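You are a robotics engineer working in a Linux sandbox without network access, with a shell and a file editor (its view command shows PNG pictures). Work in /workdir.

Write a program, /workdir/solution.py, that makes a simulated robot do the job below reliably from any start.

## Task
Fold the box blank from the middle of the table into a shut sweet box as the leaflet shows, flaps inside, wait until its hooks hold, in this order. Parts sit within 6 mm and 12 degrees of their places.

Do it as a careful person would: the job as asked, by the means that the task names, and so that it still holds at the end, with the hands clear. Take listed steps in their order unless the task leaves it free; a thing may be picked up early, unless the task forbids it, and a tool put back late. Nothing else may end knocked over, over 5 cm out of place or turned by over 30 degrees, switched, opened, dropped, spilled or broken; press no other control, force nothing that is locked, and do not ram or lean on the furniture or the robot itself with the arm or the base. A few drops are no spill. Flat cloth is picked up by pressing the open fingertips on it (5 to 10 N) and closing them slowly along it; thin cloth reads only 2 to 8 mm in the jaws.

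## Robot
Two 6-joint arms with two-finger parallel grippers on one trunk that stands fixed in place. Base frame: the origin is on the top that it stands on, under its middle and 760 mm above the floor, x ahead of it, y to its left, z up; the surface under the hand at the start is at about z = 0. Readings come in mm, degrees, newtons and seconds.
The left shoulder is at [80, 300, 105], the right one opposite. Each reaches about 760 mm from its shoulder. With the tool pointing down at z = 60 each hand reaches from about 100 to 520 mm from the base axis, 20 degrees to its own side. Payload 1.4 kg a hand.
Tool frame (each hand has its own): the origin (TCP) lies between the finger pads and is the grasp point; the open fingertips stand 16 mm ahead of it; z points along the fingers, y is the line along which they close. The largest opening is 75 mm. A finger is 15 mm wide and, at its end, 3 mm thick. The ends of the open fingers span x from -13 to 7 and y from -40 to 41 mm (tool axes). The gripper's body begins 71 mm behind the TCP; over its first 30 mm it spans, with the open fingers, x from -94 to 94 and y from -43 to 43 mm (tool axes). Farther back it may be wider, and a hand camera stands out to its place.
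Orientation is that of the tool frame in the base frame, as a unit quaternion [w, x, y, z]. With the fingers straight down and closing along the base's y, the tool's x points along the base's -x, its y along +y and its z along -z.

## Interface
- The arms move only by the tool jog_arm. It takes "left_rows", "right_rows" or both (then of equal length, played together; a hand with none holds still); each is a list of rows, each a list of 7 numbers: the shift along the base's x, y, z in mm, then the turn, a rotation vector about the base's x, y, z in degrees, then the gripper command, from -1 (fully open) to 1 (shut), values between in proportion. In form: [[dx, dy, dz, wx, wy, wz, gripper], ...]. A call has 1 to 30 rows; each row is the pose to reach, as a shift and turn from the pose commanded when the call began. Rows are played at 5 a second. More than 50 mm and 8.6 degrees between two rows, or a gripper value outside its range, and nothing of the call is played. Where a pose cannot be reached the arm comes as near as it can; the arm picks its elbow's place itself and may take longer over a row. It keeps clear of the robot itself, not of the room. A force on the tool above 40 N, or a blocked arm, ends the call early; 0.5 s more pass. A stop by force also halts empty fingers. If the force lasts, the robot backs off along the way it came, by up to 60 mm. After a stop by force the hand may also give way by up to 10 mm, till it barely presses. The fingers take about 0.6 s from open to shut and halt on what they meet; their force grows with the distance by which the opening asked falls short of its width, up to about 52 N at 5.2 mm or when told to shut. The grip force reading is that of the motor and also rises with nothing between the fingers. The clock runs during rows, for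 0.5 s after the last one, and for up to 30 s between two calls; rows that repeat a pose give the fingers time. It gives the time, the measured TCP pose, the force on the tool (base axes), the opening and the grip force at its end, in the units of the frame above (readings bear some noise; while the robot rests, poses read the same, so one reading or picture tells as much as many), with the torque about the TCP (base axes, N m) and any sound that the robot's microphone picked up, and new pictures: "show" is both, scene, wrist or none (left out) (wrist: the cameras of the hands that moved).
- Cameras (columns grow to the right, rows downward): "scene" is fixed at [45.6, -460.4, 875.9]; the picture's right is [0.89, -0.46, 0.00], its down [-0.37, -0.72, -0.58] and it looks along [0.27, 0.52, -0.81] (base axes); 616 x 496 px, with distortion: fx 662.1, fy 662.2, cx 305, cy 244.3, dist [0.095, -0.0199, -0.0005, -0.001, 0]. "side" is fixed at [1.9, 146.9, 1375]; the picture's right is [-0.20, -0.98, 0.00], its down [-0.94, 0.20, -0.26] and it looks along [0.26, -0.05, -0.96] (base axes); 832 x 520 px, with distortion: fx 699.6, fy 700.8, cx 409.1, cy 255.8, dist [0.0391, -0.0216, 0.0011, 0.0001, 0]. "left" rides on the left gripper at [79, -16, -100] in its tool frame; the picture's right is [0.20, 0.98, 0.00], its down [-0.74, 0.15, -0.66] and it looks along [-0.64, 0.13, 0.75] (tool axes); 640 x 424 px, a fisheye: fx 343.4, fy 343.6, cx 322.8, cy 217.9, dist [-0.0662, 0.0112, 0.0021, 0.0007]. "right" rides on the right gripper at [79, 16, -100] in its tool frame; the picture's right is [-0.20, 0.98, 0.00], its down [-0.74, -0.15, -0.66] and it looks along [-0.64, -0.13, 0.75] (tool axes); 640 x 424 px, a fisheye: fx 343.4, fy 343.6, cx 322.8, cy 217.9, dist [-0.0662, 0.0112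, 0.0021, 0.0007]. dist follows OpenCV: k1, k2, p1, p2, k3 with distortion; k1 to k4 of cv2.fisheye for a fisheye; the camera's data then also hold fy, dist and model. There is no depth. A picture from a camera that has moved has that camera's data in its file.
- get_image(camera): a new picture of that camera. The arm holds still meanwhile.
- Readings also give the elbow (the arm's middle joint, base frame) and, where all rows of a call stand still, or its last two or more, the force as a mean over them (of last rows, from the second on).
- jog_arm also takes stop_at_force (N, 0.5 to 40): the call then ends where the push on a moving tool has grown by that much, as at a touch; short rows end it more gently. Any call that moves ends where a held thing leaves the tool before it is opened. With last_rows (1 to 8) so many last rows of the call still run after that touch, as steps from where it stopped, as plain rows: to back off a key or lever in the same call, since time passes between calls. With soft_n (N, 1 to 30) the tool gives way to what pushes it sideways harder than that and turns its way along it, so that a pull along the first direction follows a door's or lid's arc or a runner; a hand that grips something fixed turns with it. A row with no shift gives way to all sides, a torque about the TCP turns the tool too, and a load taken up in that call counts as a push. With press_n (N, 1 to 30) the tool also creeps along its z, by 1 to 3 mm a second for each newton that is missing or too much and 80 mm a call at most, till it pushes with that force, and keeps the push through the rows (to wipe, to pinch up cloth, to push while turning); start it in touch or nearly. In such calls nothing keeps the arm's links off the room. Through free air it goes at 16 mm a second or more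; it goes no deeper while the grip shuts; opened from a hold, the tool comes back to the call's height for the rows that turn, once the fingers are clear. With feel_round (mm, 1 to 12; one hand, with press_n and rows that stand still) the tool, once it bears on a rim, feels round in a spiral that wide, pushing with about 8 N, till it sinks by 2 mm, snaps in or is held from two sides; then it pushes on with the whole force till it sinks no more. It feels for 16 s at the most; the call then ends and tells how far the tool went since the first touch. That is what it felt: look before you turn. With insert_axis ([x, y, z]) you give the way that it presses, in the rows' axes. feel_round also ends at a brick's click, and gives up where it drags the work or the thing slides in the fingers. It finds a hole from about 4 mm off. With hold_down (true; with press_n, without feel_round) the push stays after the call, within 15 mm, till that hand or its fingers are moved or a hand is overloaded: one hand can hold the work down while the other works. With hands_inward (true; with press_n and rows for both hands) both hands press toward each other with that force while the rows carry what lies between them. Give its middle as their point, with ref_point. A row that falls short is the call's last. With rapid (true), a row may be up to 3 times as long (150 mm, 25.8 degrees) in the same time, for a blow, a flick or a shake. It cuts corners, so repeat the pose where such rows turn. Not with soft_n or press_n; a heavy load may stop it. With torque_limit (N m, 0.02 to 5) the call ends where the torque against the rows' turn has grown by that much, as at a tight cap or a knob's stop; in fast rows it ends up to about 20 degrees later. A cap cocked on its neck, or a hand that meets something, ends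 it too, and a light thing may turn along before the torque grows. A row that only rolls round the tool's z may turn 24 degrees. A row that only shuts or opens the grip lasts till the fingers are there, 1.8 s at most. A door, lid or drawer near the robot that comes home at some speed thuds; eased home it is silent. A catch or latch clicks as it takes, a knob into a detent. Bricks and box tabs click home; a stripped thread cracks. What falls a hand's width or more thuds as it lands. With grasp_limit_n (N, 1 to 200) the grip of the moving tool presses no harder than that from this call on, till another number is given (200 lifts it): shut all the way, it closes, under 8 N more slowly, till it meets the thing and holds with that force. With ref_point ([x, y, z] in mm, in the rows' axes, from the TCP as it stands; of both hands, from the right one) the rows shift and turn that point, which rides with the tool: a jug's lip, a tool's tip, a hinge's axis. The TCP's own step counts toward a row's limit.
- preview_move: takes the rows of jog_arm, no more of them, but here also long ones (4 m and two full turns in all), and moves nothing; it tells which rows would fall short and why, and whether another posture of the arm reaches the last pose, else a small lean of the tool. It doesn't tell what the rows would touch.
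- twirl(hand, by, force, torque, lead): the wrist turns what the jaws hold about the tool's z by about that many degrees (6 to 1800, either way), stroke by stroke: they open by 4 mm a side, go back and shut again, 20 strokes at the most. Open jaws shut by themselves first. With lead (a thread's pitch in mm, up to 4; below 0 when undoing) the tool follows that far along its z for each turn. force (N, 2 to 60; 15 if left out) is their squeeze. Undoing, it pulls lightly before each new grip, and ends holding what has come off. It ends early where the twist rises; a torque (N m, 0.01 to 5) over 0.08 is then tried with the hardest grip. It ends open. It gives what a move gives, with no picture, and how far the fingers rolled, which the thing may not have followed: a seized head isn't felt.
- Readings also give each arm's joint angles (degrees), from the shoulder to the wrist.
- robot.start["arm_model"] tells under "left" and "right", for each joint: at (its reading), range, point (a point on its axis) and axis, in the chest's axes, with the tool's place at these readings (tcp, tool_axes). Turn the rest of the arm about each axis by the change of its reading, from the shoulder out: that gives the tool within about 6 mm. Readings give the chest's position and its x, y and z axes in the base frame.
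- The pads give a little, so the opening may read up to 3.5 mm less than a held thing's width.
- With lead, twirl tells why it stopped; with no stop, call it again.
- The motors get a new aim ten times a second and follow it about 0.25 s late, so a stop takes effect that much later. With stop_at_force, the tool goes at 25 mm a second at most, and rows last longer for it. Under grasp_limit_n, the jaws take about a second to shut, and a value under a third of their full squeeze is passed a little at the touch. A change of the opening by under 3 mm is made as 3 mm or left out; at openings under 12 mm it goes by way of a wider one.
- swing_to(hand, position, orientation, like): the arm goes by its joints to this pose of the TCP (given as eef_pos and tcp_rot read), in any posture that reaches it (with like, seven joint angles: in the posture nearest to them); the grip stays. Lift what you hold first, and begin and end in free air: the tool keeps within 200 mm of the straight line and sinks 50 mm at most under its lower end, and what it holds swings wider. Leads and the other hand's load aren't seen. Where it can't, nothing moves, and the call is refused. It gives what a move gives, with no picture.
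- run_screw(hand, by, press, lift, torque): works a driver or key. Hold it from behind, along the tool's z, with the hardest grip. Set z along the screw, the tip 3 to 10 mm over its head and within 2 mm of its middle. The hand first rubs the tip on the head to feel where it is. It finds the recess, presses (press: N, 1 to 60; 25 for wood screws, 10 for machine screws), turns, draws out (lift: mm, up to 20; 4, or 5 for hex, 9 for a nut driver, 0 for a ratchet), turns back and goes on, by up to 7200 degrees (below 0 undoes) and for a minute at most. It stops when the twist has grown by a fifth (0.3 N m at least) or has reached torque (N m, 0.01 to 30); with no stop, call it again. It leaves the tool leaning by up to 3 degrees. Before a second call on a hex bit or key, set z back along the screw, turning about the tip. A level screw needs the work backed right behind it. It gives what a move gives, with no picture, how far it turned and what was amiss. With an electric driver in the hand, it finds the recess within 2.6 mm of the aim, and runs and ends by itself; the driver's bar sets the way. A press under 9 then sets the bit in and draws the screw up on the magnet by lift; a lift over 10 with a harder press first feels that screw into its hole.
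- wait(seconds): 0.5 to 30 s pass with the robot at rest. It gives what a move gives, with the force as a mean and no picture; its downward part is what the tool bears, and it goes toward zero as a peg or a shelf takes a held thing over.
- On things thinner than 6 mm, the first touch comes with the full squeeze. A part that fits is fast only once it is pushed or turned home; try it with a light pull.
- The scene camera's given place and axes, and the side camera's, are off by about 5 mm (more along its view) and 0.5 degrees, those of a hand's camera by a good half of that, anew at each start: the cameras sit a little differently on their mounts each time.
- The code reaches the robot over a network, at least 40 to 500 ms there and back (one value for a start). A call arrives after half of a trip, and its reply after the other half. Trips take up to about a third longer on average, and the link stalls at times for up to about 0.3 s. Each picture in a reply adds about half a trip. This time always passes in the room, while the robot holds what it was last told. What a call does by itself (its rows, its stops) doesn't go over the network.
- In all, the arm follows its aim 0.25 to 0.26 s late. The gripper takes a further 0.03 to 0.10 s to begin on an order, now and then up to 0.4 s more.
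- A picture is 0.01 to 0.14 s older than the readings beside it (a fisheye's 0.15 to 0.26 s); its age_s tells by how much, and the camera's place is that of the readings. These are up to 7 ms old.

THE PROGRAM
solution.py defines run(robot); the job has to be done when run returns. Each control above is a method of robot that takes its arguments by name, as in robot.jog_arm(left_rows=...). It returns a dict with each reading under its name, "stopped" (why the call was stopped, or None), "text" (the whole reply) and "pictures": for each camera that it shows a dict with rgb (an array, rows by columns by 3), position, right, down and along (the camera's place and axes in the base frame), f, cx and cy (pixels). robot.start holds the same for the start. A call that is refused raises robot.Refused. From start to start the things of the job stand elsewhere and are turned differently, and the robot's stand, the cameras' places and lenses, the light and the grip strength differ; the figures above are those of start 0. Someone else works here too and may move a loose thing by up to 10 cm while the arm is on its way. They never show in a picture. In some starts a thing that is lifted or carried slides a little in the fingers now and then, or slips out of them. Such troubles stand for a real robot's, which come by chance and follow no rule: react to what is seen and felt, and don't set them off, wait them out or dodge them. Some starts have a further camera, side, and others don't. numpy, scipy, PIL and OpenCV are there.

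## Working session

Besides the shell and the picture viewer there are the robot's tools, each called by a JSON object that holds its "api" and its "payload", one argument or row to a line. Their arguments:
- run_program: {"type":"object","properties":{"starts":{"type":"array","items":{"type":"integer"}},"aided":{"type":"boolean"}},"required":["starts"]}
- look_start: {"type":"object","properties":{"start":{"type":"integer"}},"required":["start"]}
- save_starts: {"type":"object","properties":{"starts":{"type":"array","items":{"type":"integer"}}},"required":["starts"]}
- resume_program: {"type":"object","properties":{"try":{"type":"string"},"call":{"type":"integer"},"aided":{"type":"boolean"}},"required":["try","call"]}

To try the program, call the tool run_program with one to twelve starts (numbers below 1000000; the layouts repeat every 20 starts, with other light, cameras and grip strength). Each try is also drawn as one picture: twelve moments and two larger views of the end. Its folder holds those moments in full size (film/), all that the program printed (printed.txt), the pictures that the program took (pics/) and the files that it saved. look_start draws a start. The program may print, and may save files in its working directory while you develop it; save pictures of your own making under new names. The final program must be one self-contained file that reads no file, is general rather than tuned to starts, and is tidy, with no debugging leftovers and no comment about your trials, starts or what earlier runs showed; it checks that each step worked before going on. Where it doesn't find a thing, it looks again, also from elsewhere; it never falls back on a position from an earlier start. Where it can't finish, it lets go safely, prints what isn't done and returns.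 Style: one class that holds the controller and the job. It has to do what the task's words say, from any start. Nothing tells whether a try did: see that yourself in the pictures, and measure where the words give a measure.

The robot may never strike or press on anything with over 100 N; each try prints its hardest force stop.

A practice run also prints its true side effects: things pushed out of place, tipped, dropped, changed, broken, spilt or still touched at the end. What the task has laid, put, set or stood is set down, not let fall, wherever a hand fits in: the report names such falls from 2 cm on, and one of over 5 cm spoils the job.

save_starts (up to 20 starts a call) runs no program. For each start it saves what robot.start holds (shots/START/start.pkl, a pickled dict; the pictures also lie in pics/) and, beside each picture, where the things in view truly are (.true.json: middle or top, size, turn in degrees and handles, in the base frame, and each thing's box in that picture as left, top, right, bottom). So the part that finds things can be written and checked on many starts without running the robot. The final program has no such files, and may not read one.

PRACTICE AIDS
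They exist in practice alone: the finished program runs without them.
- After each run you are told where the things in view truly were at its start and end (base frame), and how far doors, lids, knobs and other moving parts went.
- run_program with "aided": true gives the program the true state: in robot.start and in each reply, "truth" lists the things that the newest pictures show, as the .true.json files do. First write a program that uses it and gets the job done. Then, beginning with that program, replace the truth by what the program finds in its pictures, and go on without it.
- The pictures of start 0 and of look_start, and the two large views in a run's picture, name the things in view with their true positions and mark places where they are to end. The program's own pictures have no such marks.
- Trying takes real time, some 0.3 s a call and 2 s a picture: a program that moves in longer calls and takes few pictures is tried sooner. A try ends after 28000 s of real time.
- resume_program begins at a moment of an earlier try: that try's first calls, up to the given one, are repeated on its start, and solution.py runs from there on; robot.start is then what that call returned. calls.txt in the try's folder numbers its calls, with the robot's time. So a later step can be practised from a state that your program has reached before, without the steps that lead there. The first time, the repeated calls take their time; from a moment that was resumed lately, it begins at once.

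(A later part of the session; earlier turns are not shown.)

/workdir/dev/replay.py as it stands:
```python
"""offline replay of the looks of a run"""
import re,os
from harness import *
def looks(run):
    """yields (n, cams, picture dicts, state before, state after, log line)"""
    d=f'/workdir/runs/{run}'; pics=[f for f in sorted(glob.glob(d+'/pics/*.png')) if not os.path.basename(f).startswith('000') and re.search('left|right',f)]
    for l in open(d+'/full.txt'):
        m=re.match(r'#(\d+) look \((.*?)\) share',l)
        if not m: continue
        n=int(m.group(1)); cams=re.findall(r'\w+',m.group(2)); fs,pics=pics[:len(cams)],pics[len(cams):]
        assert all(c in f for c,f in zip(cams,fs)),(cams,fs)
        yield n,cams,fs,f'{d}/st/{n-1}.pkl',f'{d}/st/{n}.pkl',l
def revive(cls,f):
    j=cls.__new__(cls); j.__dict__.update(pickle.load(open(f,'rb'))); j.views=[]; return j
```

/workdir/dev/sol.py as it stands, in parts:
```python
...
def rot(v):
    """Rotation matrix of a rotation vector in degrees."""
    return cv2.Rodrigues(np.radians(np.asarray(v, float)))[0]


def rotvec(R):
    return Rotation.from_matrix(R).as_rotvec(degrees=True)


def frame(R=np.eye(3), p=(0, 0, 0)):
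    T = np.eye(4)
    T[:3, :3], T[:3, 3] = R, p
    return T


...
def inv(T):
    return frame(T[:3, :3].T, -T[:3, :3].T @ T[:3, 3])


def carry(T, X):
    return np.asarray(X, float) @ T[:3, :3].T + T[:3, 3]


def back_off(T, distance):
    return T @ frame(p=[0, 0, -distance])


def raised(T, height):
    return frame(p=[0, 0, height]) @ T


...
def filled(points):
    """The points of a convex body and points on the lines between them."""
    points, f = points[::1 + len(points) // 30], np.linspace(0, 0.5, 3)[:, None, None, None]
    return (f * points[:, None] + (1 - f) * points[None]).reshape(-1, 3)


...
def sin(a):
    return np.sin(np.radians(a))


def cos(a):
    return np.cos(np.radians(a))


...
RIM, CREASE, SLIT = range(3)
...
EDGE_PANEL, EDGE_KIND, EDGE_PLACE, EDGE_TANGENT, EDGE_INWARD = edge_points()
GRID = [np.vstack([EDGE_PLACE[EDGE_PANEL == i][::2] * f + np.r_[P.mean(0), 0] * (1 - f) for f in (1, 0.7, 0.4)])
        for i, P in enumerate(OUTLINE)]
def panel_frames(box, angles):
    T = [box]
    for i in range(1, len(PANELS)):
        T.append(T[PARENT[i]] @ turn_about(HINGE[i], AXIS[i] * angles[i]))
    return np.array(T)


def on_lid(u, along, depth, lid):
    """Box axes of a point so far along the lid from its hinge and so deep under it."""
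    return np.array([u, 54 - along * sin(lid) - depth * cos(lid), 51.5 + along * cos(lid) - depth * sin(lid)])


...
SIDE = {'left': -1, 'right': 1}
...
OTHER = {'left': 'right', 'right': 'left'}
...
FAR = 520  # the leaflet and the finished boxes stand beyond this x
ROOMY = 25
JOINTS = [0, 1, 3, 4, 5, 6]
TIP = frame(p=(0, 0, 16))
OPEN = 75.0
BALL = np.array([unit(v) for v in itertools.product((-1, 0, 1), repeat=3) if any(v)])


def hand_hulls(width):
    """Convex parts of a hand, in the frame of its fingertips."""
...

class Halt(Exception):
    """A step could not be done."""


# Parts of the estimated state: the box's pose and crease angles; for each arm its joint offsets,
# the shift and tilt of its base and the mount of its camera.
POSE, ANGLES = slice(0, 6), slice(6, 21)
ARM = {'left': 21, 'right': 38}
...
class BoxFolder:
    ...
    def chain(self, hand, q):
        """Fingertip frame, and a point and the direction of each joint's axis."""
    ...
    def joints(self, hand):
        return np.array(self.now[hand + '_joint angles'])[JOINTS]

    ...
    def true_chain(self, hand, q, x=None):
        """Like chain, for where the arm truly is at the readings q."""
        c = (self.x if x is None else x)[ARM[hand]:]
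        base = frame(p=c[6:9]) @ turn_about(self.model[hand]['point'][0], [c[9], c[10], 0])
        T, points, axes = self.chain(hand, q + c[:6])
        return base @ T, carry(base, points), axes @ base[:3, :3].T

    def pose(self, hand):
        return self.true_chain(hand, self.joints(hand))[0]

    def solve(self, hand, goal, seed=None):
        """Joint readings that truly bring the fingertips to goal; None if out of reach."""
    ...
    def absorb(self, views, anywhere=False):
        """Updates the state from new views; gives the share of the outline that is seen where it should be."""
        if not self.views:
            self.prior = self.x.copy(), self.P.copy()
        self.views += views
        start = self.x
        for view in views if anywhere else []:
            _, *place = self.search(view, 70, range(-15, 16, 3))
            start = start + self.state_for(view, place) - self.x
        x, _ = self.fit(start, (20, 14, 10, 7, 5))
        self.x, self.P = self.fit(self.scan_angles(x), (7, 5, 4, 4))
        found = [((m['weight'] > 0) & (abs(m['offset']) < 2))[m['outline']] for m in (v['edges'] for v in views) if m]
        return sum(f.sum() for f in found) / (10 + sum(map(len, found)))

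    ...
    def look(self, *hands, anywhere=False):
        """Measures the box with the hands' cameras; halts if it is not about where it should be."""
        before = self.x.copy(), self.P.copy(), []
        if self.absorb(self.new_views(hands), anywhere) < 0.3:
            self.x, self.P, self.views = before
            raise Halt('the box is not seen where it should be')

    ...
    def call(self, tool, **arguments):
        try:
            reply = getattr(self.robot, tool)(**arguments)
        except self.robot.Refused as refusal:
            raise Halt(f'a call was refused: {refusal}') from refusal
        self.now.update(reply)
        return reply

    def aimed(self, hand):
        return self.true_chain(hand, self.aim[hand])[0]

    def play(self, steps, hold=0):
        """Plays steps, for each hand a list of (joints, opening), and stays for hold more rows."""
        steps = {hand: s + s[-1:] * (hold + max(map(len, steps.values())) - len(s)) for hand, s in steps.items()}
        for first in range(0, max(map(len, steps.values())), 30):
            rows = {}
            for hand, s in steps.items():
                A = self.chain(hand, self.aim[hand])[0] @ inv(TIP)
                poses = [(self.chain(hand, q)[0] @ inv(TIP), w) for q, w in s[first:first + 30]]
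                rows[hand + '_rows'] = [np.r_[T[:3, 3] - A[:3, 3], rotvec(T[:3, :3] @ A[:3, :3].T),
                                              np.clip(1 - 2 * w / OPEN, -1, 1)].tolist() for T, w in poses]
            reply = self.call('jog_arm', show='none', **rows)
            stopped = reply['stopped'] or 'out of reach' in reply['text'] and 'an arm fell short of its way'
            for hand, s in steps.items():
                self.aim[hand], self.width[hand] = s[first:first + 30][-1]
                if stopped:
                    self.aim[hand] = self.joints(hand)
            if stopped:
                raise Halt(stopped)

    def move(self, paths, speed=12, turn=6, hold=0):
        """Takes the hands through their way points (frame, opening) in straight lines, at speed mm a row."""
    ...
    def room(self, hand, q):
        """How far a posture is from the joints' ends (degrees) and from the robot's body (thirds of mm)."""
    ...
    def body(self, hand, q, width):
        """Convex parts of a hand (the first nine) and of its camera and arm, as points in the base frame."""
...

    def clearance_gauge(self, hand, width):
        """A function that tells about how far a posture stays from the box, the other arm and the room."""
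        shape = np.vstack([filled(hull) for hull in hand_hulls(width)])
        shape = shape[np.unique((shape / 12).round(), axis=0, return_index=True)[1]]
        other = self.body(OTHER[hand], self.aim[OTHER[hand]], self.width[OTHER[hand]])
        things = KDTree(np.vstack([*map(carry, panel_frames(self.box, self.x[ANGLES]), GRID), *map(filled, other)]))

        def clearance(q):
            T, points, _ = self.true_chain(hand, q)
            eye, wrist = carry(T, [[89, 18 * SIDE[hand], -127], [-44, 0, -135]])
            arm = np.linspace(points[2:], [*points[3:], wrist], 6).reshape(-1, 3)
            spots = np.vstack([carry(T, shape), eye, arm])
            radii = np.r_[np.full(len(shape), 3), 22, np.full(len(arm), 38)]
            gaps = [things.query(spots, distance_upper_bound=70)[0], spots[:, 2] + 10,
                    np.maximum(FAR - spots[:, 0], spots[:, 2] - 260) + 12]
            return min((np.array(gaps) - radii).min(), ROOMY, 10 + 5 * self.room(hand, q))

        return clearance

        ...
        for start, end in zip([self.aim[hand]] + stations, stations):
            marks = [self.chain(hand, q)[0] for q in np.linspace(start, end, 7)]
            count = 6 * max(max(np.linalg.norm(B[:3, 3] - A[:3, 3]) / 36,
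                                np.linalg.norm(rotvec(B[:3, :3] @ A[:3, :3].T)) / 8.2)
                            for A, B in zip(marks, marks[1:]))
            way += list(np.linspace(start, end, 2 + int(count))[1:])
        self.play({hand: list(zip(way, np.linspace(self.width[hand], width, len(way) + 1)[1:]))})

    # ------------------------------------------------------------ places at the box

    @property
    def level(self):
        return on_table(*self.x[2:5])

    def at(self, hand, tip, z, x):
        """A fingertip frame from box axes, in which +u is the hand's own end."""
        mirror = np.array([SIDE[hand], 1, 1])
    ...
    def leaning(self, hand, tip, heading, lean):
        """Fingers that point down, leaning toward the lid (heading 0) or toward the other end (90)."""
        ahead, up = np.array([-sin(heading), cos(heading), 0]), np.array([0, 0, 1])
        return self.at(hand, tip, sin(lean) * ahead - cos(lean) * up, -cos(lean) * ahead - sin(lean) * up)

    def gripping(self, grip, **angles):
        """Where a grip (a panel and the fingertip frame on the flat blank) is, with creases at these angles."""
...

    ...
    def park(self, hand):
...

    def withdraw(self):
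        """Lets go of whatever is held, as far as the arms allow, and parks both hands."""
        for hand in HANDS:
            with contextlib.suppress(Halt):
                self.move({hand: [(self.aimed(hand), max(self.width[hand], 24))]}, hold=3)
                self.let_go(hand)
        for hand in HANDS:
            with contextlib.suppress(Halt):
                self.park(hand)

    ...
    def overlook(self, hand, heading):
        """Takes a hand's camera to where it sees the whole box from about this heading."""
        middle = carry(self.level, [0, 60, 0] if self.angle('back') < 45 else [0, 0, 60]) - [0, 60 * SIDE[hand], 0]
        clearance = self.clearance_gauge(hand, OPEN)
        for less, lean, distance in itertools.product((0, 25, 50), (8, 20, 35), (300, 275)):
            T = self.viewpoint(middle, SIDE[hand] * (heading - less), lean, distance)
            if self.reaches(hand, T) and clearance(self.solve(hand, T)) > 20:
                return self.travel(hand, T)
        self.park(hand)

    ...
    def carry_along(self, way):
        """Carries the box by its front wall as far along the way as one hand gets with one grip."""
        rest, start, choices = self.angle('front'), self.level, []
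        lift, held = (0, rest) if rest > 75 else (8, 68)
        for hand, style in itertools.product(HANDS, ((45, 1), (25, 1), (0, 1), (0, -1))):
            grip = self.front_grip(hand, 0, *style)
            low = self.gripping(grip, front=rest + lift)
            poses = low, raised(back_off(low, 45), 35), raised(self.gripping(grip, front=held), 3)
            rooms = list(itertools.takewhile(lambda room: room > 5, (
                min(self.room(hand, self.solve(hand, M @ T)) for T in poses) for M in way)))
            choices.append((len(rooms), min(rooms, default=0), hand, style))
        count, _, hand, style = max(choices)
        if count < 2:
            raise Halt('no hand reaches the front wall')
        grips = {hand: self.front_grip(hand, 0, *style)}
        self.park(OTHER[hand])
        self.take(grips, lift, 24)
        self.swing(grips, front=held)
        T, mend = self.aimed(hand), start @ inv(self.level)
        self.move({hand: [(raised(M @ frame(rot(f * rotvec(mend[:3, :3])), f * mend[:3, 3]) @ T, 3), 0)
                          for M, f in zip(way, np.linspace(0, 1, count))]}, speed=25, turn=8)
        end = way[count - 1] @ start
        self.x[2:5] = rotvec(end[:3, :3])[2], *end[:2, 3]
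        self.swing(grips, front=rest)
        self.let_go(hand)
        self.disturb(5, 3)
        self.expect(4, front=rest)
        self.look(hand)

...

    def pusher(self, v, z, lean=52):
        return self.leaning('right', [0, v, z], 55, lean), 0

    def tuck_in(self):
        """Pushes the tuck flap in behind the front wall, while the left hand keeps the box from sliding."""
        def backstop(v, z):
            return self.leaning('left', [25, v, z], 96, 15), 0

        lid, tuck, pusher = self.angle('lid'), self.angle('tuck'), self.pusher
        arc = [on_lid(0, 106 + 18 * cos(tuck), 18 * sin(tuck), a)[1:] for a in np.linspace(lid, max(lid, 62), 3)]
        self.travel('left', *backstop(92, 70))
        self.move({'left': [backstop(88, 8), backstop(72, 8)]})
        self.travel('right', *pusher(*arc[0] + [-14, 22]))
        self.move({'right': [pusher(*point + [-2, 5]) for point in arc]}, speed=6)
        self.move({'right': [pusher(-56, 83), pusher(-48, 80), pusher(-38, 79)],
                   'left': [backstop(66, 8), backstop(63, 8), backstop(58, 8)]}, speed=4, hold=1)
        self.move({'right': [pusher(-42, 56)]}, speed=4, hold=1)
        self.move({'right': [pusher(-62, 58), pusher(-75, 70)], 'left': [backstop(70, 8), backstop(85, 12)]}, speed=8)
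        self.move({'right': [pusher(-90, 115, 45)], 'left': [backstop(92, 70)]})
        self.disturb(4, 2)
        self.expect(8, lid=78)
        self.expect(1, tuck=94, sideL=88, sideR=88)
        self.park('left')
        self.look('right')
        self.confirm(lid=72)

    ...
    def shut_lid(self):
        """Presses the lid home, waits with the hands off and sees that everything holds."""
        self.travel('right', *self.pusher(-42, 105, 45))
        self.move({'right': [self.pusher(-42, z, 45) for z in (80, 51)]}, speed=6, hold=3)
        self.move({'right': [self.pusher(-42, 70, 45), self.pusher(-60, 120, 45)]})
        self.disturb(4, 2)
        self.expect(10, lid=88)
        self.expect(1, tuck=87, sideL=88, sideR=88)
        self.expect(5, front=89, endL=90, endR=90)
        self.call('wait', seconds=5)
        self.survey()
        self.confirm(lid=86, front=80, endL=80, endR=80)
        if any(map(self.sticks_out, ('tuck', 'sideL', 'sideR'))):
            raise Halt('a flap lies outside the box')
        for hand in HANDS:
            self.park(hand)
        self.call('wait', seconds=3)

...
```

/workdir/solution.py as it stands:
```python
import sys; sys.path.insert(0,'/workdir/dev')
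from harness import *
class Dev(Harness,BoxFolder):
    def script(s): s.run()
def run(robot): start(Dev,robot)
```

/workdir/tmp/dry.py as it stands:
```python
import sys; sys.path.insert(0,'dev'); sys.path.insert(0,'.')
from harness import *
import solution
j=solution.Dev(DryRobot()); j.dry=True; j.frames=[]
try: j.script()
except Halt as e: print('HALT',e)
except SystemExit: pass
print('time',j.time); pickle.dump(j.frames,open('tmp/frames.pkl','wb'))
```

```bash
cd /workdir; python - <<'E'
s=open('dev/sol.py').read()
def rep(a,b,n=1):
    global s
    assert s.count(a)==n,(a,s.count(a)); s=s.replace(a,b)
# share over all edges
rep("""gives the share of the outline that is seen where it should be.""","""gives the share of the edges that is seen where it should be.""")
rep("""        found = [((m['weight'] > 0) & (abs(m['offset']) < 2))[m['outline']] for m in (v['edges'] for v in views) if m]
""","""        found = [((m['weight'] > 0) & (abs(m['offset']) < 2))[m['outline'] | m['inner'] & (EDGE_KIND[m['k']] != SLIT)]
                 for m in (view['edges'] for view in views) if m]
""")
rep("anywhere) < 0.3:","anywhere) < 0.44:")
rep('''class Halt(Exception):
    """A step could not be done."""
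''','''class Halt(Exception):
    """A step could not be done."""


class FellShort(Halt):
    """An arm would not go all of its way."""
''')
rep("""            stopped = reply['stopped'] or 'out of reach' in reply['text'] and 'an arm fell short of its way'
            for hand, s in steps.items():
                self.aim[hand], self.width[hand] = s[first:first + 30][-1]
                if stopped:
                    self.aim[hand] = self.joints(hand)
            if stopped:
                raise Halt(stopped)
""","""            for hand, s in steps.items():
                self.aim[hand], self.width[hand] = s[first:first + 30][-1]
            if reply['stopped'] or 'out of reach' in reply['text']:
                self.aim.update({hand: self.joints(hand) for hand in steps})
                raise Halt(reply['stopped']) if reply['stopped'] else FellShort('an arm fell short of its way')
""")
a=s.index("    def clearance_gauge("); b=s.index("    # ------------------------------------------------------------ places at the box")
s=s[:a]+'''    def risk_gauge(self, hand, width, shyness=1):
        """A function that tells how near a posture comes to the box, the other arm and the room; 0 if far."""
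        shape = np.vstack([filled(hull) for hull in hand_hulls(width)])
        shape = shape[np.unique((shape / 12).round(), axis=0, return_index=True)[1]]
        box = KDTree(np.vstack(list(map(carry, panel_frames(self.box, self.x[ANGLES]), GRID))))
        other = KDTree(np.vstack(list(map(filled, self.body(OTHER[hand], self.aim[OTHER[hand]], self.width[OTHER[hand]])))))

        def risk(q):
            T, points, _ = self.true_chain(hand, q)
            eye, wrist = carry(T, [[89, 18 * SIDE[hand], -127], [-44, 0, -135]])
            arm = np.linspace(points[2:], [*points[3:], wrist], 6).reshape(-1, 3)
            spots = np.vstack([carry(T, shape), eye, arm])
            radii = np.r_[np.full(len(shape), 3), 22, np.full(len(arm), 38)]
            gaps = [*(things.query(spots, distance_upper_bound=100)[0] for things in (other, box)),
                    spots[:, 2] + 10, np.maximum(FAR - spots[:, 0], spots[:, 2] - 260) + 12]
            gaps = np.r_[(np.array(gaps) - radii).min(1), 10 + 5 * self.room(hand, q)]
            return (np.maximum(25 - gaps, 0) ** 3).sum() / 80 + shyness * max(55 - gaps[0], 0) ** 2 / 40

        return risk

    def route(self, hand, goal, risk):
        """Joint stations up to goal: a short way through scattered postures that keeps clear of things."""
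        ends, chance = [self.aim[hand], goal], np.random.default_rng(0)
        near = [self.solve(hand, raised(back_off(self.true_chain(hand, q)[0], back), up), q)
                for q, back, up in itertools.product(ends, (0, 50, 110), (0, 70))]
        posts = ends + [q for q in near if q is not None]
        for a, b in chance.integers(len(posts), size=(80, 2)):
            between = posts[a] + chance.random() * (posts[b] - posts[a])
            posts.append(between + chance.normal([-8, -4, -12, 8, 0, 0], [12, 5, 10, 10, 10, 10]))
        posts = np.array(ends + [q for q in posts[2:] if self.room(hand, q) > 1])
        risks = np.array([risk(q) for q in posts])
        cost = abs(posts[:, None] - posts).max(2) + 10 + (risks[:, None] + risks) / 2
        tried, best = set(), (np.inf, [1, 0])
        while len(tried) < 150:
            before, way = dijkstra(cost, indices=0, return_predecessors=True)[1], [1]
            while way[-1]:
                way.append(before[way[-1]])
            legs = {(min(leg), max(leg)) for leg in zip(way, way[1:])}
            for a, b in legs - tried:
                count = 3 + int(abs(posts[a] - posts[b]).max() / 5)
                cost[[a, b], [b, a]] += sum(map(risk, np.linspace(posts[a], posts[b], count)[1:-1]))
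            best = min(best, (sum(cost[leg] for leg in legs), way))
            if legs <= tried:
                break
            tried |= legs
        return list(posts[best[1][-2::-1]])

    def joint_rows(self, hand, start, end):
        """Postures from start to end that are less than a row apart."""
        marks = [self.chain(hand, q)[0] for q in np.linspace(start, end, 25)]
        count = 24 * max(max(np.linalg.norm(B[:3, 3] - A[:3, 3]) / 36, np.linalg.norm(rotvec(B[:3, :3] @ A[:3, :3].T)) / 8)
                         for A, B in zip(marks, marks[1:]))
        return list(np.linspace(start, end, 2 + int(count))[1:])

    def travel(self, hand, T, width=OPEN):
        """Takes a hand through free air to the frame T; farther from the other arm if that is in the way."""
        goal = self.solve(hand, T)
        if goal is None:
            raise Halt(f'the {hand} hand cannot reach {T[:3, 3].round()}')
        for shyness in (1, 5, 25):
            stations = self.route(hand, goal, self.risk_gauge(hand, max(width, self.width[hand]), shyness))
            way = [q for leg in zip([self.aim[hand]] + stations, stations) for q in self.joint_rows(hand, *leg)]
            with contextlib.suppress(FellShort):
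                return self.play({hand: list(zip(way, np.linspace(self.width[hand], width, len(way) + 1)[1:]))})
        raise Halt(f'the {hand} hand finds no way to {T[:3, 3].round()}')

'''+s[b:]
rep("ROOMY = 25\n","")
rep("""        clearance = self.clearance_gauge(hand, OPEN)
""","""        risk = self.risk_gauge(hand, OPEN)
""")
rep("clearance(self.solve(hand, T)) > 20:","risk(self.solve(hand, T)) < 8:")
rep("""            with contextlib.suppress(Halt):
                self.park(hand)
""","""            with contextlib.suppress(Halt):
                self.park(hand)
                self.call('wait', seconds=1)
                if np.linalg.norm((self.pose(hand) - self.aimed(hand))[:3, 3]) > 3:
                    self.aim[hand] = self.joints(hand)
""")
rep("""            low = self.gripping(grip, front=rest + lift)
            poses = low, raised(back_off(low, 45), 35), raised(self.gripping(grip, front=held), 3)
""","""            low = self.gripping(grip, front=rest)
            poses = low, back_off(low, 45), raised(back_off(low, 45), 35), raised(self.gripping(grip, front=held), 3)
""")
open('dev/sol.py','w').write(s)
E
time python tmp/dry.py > tmp/dry.txt; grep -E "travel|time|HALT|folded" tmp/dry.txt | cut -c1-170
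```

```text
0 overlook:815/travel:713 l rows 8 margin 10 
1 overlook:815/travel:713 r rows 7 margin 7 
2 overlook:815/travel:713 l rows 6 margin 13 
3 overlook:815/travel:713 r rows 6 margin 13 
4 take:767/travel:713 l rows 15 margin 16 
5 take:767/travel:713 r rows 13 margin 15 
11 take:767/travel:713 r rows 16 margin 19 l.f/endL=-0
17 take:767/travel:713 r rows 16 margin 20 l.f/endL=-0
29 hook:947/travel:713 l rows 2 margin 39 r.f/sideR=7 r.rack/cornerR=11 r.f/cornerR=11
34 hook_end:1003/travel:713 l rows 19 margin 13 l.cam/PILE=12
35 take:767/travel:713 r rows 15 margin 21 l.cam/PILE=12
42 hook:947/travel:713 l rows 18 margin 9 r.f/front=-0 r.rack/front=5
47 hook_end:1003/travel:713 r rows 5 margin 15 
48 take:767/travel:713 l rows 14 margin 33 
56 hook:947/travel:713 r rows 20 margin 2 l.f/front=-0 l.rack/front=5
60 wipe_back_tab:991/travel:713 r rows 15 margin 13 l.f/front=-0 l.rack/front=5
64 hook:947/travel:713 r rows 19 margin 5 l.f/front=-0 l.rack/front=5
69 take:767/travel:713 l rows 10 margin 24 
70 take:767/travel:713 r rows 12 margin 22 
77 fold_tuck_flap:1039/travel:713 l rows 8 margin 27 
78 take:767/travel:713 r rows 12 margin 27 
84 fold_side_flaps:1062/travel:713 l rows 13 margin 30 
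85 fold_side_flaps:1062/travel:713 r rows 17 margin 28 
90 tuck_in:1088/travel:713 l rows 10 margin 22 
92 tuck_in:1090/travel:713 r rows 13 margin 18 l.rack/lid=4 l.rack/back=5 l.f/lid=5 l.f/back=5 l.f/table=6
98 park:791/travel:713 l rows 13 margin 12 
99 shut_lid:1116/travel:713 r rows 2 margin 43 
102 park:791/travel:713 l rows 1 margin 12 
103 overlook:815/travel:713 r rows 6 margin 7 
104 overlook:815/travel:713 l rows 11 margin 6 
105 overlook:815/travel:713 r rows 6 margin 5 
106 park:791/travel:713 l rows 11 margin 6 
107 park:791/travel:713 r rows 11 margin 6 
The box is folded and shut.
time 319.40000000000066
real	0m23.733s
user	0m23.606s
sys	0m0.097s
```

```bash
cd /workdir; python - <<'E'
s=open('dev/sol.py').read()
def rep(a,b,n=1):
    global s
    assert s.count(a)==n,(a,s.count(a)); s=s.replace(a,b)
rep('''    def pusher(self, v, z, lean=52):
        return self.leaning('right', [0, v, z], 55, lean), 0
''','''    def pusher(self, v, z):
        """The shut right hand with the thin edge of its fingertips level, at this point of the box's middle."""
        return self.leaning('right', [0, v, z], 50, 48) @ frame(rot([0, 0, ROLL])) @ frame(p=[-7, 0, 0]), 0
''')
rep("OPEN = 75.0\n","OPEN = 75.0\nROLL = -90\n")
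rep("""on_lid(0, 106 + 18 * cos(tuck), 18 * sin(tuck), a)[1:]""","""on_lid(0, 106 + 20 * cos(tuck), 20 * sin(tuck), a)[1:]""")
rep("pusher(*point + [-2, 5])","pusher(*point + [-1, 2])")
rep("[pusher(-56, 83), pusher(-48, 80), pusher(-38, 79)]","[pusher(-56, 82), pusher(-48, 79), pusher(-38, 78)]")
rep("pusher(-42, 56)","pusher(-41, 55)")
rep("pusher(-90, 115, 45)","pusher(-90, 115)")
rep("""        self.travel('right', *self.pusher(-42, 105, 45))
        self.move({'right': [self.pusher(-42, z, 45) for z in (80, 51)]}, speed=6, hold=3)
        self.move({'right': [self.pusher(-42, 70, 45), self.pusher(-60, 120, 45)]})
""","""        self.travel('right', *self.pusher(-40, 105))
        self.move({'right': [self.pusher(-40, z) for z in (80, 47)]}, speed=6, hold=3)
        self.move({'right': [self.pusher(-40, 70), self.pusher(-60, 120)]})
        self.park('right')
""")
open('dev/sol.py','w').write(s)
E
cat > tmp/t4.py <<'E'
import sys; sys.path.insert(0,'/workdir/dev')
from replay import *
import sol
j=revive(BoxFolder,'runs/039_start105/st/185.pkl')
for roll in (90,-90):
  sol.ROLL=roll
  for at in [(-90,270,-15),(-90,306,-7),(-95,262,-5),(-85,280,-30)]:
    j.x[2:5]=at
    print(roll,at,(inv(j.level)@j.pusher(-50,60)[0])[:3,0],[round(j.room('right',j.solve('right',j.pusher(v,z)[0]))) for v,z in[(-70,165),(-56,82),(-41,55),(-75,70),(-90,115),(-40,47)]])
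E
python tmp/t4.py
```

```text
90 (-90, 270, -15) [-0.6 -0.8 -0. ] [7, 11, 15, 5, 1, 16]
90 (-90, 306, -7) [-0.6 -0.8 -0. ] [17, 22, 25, 15, 11, 23]
90 (-95, 262, -5) [-0.6 -0.8 -0. ] [2, 6, 11, 0, -5, 11]
90 (-85, 280, -30) [-0.6 -0.8 -0. ] [15, 19, 19, 14, 10, 18]
-90 (-90, 270, -15) [ 0.6  0.8 -0. ] [9, 14, 19, 8, 3, 19]
-90 (-90, 306, -7) [ 0.6  0.8 -0. ] [20, 25, 27, 18, 13, 26]
-90 (-95, 262, -5) [ 0.6  0.8 -0. ] [0, 5, 11, -2, -7, 11]
-90 (-85, 280, -30) [ 0.6  0.8 -0. ] [22, 24, 20, 20, 16, 19]
```

```bash
cd /workdir; cat > tmp/t4.py <<'E'
import sys; sys.path.insert(0,'/workdir/dev')
from replay import *
import sol
j=revive(BoxFolder,'runs/039_start105/st/185.pkl'); print(j.model['right']['range'].T)
for h,l in ((50,48),(55,52),(60,48),(55,42),(65,50),(60,40)):
  P=lambda v,z:j.leaning('right', [0, v, z], h, l) @ frame(rot([0, 0, -90])) @ frame(p=[-7, 0, 0])
  print(h,l,j.solve('right',P(-75,70)))
  for at in [(-90,306,-7),(-95,258,-5),(-85,280,-30)]:
    j.x[2:5]=at
    print('  ',at,[round(j.room('right',j.solve('right',P(v,z)))) for v,z in[(-70,165),(-56,82),(-41,55),(-75,70),(-75,115),(-40,47)]])
E
python tmp/t4.py
```

```text
[[-148.  -88.    2.  -88.    2. -118.]
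 [ 173.  118.  175.   88.  178.  118.]]
50 48 [ 80.6 -18.2 147.7   9.8 114.2 -65.6]
   (-90, 306, -7) [20, 25, 27, 18, 18, 26]
   (-95, 258, -5) [-1, 4, 9, -3, -3, 10]
   (-85, 280, -30) [22, 24, 20, 20, 20, 19]
55 52 [ 77.8 -33.2 159.3   6.  106.1 -76. ]
   (-90, 306, -7) [24, 25, 22, 22, 22, 21]
   (-95, 258, -5) [2, 7, 12, 1, 1, 12]
   (-85, 280, -30) [27, 19, 14, 16, 25, 13]
60 48 [ 73.4 -33.8 156.5  12.2  98.3 -81.5]
   (-90, 306, -7) [28, 28, 24, 25, 27, 23]
   (-95, 258, -5) [7, 12, 17, 5, 5, 17]
   (-85, 280, -30) [31, 22, 18, 18, 28, 16]
55 42 [ 75.6 -27.5 149.1  20.3 102.3 -75.3]
   (-90, 306, -7) [25, 30, 32, 23, 23, 31]
   (-95, 258, -5) [4, 9, 15, 2, 2, 15]
   (-85, 280, -30) [25, 29, 25, 24, 24, 24]
65 50 [ 69.4 -37.1 159.4  10.2  91.6 -87.5]
   (-90, 306, -7) [32, 25, 21, 22, 30, 20]
   (-95, 258, -5) [12, 16, 21, 10, 10, 20]
   (-85, 280, -30) [29, 19, 15, 16, 25, 14]
60 40 [ 72.4 -28.3 148.3  22.9  96.6 -81.3]
   (-90, 306, -7) [29, 34, 33, 27, 27, 32]
   (-95, 258, -5) [8, 13, 18, 6, 6, 19]
   (-85, 280, -30) [29, 30, 26, 27, 28, 25]
```

```bash
cd /workdir && ls && ls dev tmp && wc -l dev/sol.py && diff dev/sol.py dev/sol_v2.py | head -300
```

```text
dev
pics
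runs
shots
solution.py
start0
tmp
dev:
__pycache__
core.py
core_v1.py
ctl.py
full.py
geo.py
harness.py
job.py
job_v1.py
kin.py
model0.py
mont.py
replay.py
sol.py
sol_v1.py
sol_v2.py
track.py
viz.py

tmp:
blank.png
blank2.png
cal1.py
cal2.py
cal3.py
chk.sh
cmp.py
col.pkl
col.py
det.py
dry.py
dry.txt
e1
e1.pkl
e2
e2.pkl
ev.py
ev2.py
ev2s.py
frames.pkl
leaf.png
m.png
m2.png
pp.py
prof.py
r1.py
rect.py
scenes0.png
scenes1.png
show.py
t.py
t1.py
t2.py
t3.py
t4.py
top.py
tri.py
which
1168 dev/sol.py
228a229
> ROOMY = 25
232d232
< ROLL = -90
250,253d249
< class FellShort(Halt):
<     """An arm would not go all of its way."""
< 
< 
521c517
<         """Updates the state from new views; gives the share of the edges that is seen where it should be."""
---
>         """Updates the state from new views; gives the share of the outline that is seen where it should be."""
531,532c527
<         found = [((m['weight'] > 0) & (abs(m['offset']) < 2))[m['outline'] | m['inner'] & (EDGE_KIND[m['k']] != SLIT)]
<                  for m in (view['edges'] for view in views) if m]
---
>         found = [((m['weight'] > 0) & (abs(m['offset']) < 2))[m['outline']] for m in (v['edges'] for v in views) if m]
574c569
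<         if self.absorb(self.new_views(hands), anywhere) < 0.44:
---
>         if self.absorb(self.new_views(hands), anywhere) < 0.3:
606a602
>             stopped = reply['stopped'] or 'out of reach' in reply['text'] and 'an arm fell short of its way'
609,611c605,608
<             if reply['stopped'] or 'out of reach' in reply['text']:
<                 self.aim.update({hand: self.joints(hand) for hand in steps})
<                 raise Halt(reply['stopped']) if reply['stopped'] else FellShort('an arm fell short of its way')
---
>                 if stopped:
>                     self.aim[hand] = self.joints(hand)
>             if stopped:
>                 raise Halt(stopped)
651,652c648,649
<     def risk_gauge(self, hand, width, shyness=1):
<         """A function that tells how near a posture comes to the box, the other arm and the room; 0 if far."""
---
>     def clearance_gauge(self, hand, width):
>         """A function that tells about how far a posture stays from the box, the other arm and the room."""
655,656c652,653
<         box = KDTree(np.vstack(list(map(carry, panel_frames(self.box, self.x[ANGLES]), GRID))))
<         other = KDTree(np.vstack(list(map(filled, self.body(OTHER[hand], self.aim[OTHER[hand]], self.width[OTHER[hand]])))))
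---
>         other = self.body(OTHER[hand], self.aim[OTHER[hand]], self.width[OTHER[hand]])
>         things = KDTree(np.vstack([*map(carry, panel_frames(self.box, self.x[ANGLES]), GRID), *map(filled, other)]))
658c655
<         def risk(q):
---
>         def clearance(q):
664,667c661,663
<             gaps = [*(things.query(spots, distance_upper_bound=100)[0] for things in (other, box)),
<                     spots[:, 2] + 10, np.maximum(FAR - spots[:, 0], spots[:, 2] - 260) + 12]
<             gaps = np.r_[(np.array(gaps) - radii).min(1), 10 + 5 * self.room(hand, q)]
<             return (np.maximum(25 - gaps, 0) ** 3).sum() / 80 + shyness * max(55 - gaps[0], 0) ** 2 / 40
---
>             gaps = [things.query(spots, distance_upper_bound=70)[0], spots[:, 2] + 10,
>                     np.maximum(FAR - spots[:, 0], spots[:, 2] - 260) + 12]
>             return min((np.array(gaps) - radii).min(), ROOMY, 10 + 5 * self.room(hand, q))
669c665
<         return risk
---
>         return clearance
671c667
<     def route(self, hand, goal, risk):
---
>     def route(self, hand, goal, clearance):
672a669,671
>         def risk(q):
>             return (ROOMY - clearance(q)) ** 3 / 80
> 
674,677c673,676
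<         near = [self.solve(hand, raised(back_off(self.true_chain(hand, q)[0], back), up), q)
<                 for q, back, up in itertools.product(ends, (0, 50, 110), (0, 70))]
<         posts = ends + [q for q in near if q is not None]
<         for a, b in chance.integers(len(posts), size=(80, 2)):
---
>         posts = [self.solve(hand, raised(back_off(self.true_chain(hand, q)[0], back), up), q)
>                  for q, back, up in itertools.product(ends, (0, 50, 110), (0, 70))]
>         posts = [q for q in posts if q is not None]
>         for a, b in chance.integers(len(posts), size=(60, 2)):
680,683c679,680
<         posts = np.array(ends + [q for q in posts[2:] if self.room(hand, q) > 1])
<         risks = np.array([risk(q) for q in posts])
<         cost = abs(posts[:, None] - posts).max(2) + 10 + (risks[:, None] + risks) / 2
<         tried, best = set(), (np.inf, [1, 0])
---
>         posts = np.array(ends + [q for q in posts if risk(q) < 5])
>         cost, tried, best = abs(posts[:, None] - posts).max(2) + 10, set(), (np.inf, [1, 0])
690,691c687
<                 count = 3 + int(abs(posts[a] - posts[b]).max() / 5)
<                 cost[[a, b], [b, a]] += sum(map(risk, np.linspace(posts[a], posts[b], count)[1:-1]))
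---
>                 cost[[a, b], [b, a]] += sum(map(risk, np.linspace(posts[a], posts[b], 2 + int(cost[a, b] / 5))[1:-1]))
698,704d693
<     def joint_rows(self, hand, start, end):
<         """Postures from start to end that are less than a row apart."""
<         marks = [self.chain(hand, q)[0] for q in np.linspace(start, end, 25)]
<         count = 24 * max(max(np.linalg.norm(B[:3, 3] - A[:3, 3]) / 36, np.linalg.norm(rotvec(B[:3, :3] @ A[:3, :3].T)) / 8)
<                          for A, B in zip(marks, marks[1:]))
<         return list(np.linspace(start, end, 2 + int(count))[1:])
< 
706,707c695,696
<         """Takes a hand through free air to the frame T; farther from the other arm if that is in the way."""
<         goal = self.solve(hand, T)
---
>         """Takes a hand through free air to the frame T, by its joints."""
>         goal, way = self.solve(hand, T), []
710,715c699,706
<         for shyness in (1, 5, 25):
<             stations = self.route(hand, goal, self.risk_gauge(hand, max(width, self.width[hand]), shyness))
<             way = [q for leg in zip([self.aim[hand]] + stations, stations) for q in self.joint_rows(hand, *leg)]
<             with contextlib.suppress(FellShort):
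<                 return self.play({hand: list(zip(way, np.linspace(self.width[hand], width, len(way) + 1)[1:]))})
<         raise Halt(f'the {hand} hand finds no way to {T[:3, 3].round()}')
---
>         stations = self.route(hand, goal, self.clearance_gauge(hand, max(width, self.width[hand])))
>         for start, end in zip([self.aim[hand]] + stations, stations):
>             marks = [self.chain(hand, q)[0] for q in np.linspace(start, end, 7)]
>             count = 6 * max(max(np.linalg.norm(B[:3, 3] - A[:3, 3]) / 36,
>                                 np.linalg.norm(rotvec(B[:3, :3] @ A[:3, :3].T)) / 8.2)
>                             for A, B in zip(marks, marks[1:]))
>             way += list(np.linspace(start, end, 2 + int(count))[1:])
>         self.play({hand: list(zip(way, np.linspace(self.width[hand], width, len(way) + 1)[1:]))})
803,805d793
<                 self.call('wait', seconds=1)
<                 if np.linalg.norm((self.pose(hand) - self.aimed(hand))[:3, 3]) > 3:
<                     self.aim[hand] = self.joints(hand)
812c800
<         risk = self.risk_gauge(hand, OPEN)
---
>         clearance = self.clearance_gauge(hand, OPEN)
815c803
<             if self.reaches(hand, T) and risk(self.solve(hand, T)) < 8:
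---
>             if self.reaches(hand, T) and clearance(self.solve(hand, T)) > 20:
860,861c848,849
<             low = self.gripping(grip, front=rest)
<             poses = low, back_off(low, 45), raised(back_off(low, 45), 35), raised(self.gripping(grip, front=held), 3)
---
>             low = self.gripping(grip, front=rest + lift)
>             poses = low, raised(back_off(low, 45), 35), raised(self.gripping(grip, front=held), 3)
1079,1081c1067,1068
<     def pusher(self, v, z):
<         """The shut right hand with the thin edge of its fingertips level, at this point of the box's middle."""
<         return self.leaning('right', [0, v, z], 50, 48) @ frame(rot([0, 0, ROLL])) @ frame(p=[-7, 0, 0]), 0
---
>     def pusher(self, v, z, lean=52):
>         return self.leaning('right', [0, v, z], 55, lean), 0
1089c1076
<         arc = [on_lid(0, 106 + 20 * cos(tuck), 20 * sin(tuck), a)[1:] for a in np.linspace(lid, max(lid, 62), 3)]
---
>         arc = [on_lid(0, 106 + 18 * cos(tuck), 18 * sin(tuck), a)[1:] for a in np.linspace(lid, max(lid, 62), 3)]
1093,1094c1080,1081
<         self.move({'right': [pusher(*point + [-1, 2]) for point in arc]}, speed=6)
<         self.move({'right': [pusher(-56, 82), pusher(-48, 79), pusher(-38, 78)],
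---
>         self.move({'right': [pusher(*point + [-2, 5]) for point in arc]}, speed=6)
>         self.move({'right': [pusher(-56, 83), pusher(-48, 80), pusher(-38, 79)],
1096c1083
<         self.move({'right': [pusher(-41, 55)]}, speed=4, hold=1)
---
>         self.move({'right': [pusher(-42, 56)]}, speed=4, hold=1)
1098c1085
<         self.move({'right': [pusher(-90, 115)], 'left': [backstop(92, 70)]})
---
>         self.move({'right': [pusher(-90, 115, 45)], 'left': [backstop(92, 70)]})
1118,1121c1105,1107
<         self.travel('right', *self.pusher(-40, 105))
<         self.move({'right': [self.pusher(-40, z) for z in (80, 47)]}, speed=6, hold=3)
<         self.move({'right': [self.pusher(-40, 70), self.pusher(-60, 120)]})
<         self.park('right')
---
>         self.travel('right', *self.pusher(-42, 105, 45))
>         self.move({'right': [self.pusher(-42, z, 45) for z in (80, 51)]}, speed=6, hold=3)
>         self.move({'right': [self.pusher(-42, 70, 45), self.pusher(-60, 120, 45)]})
```

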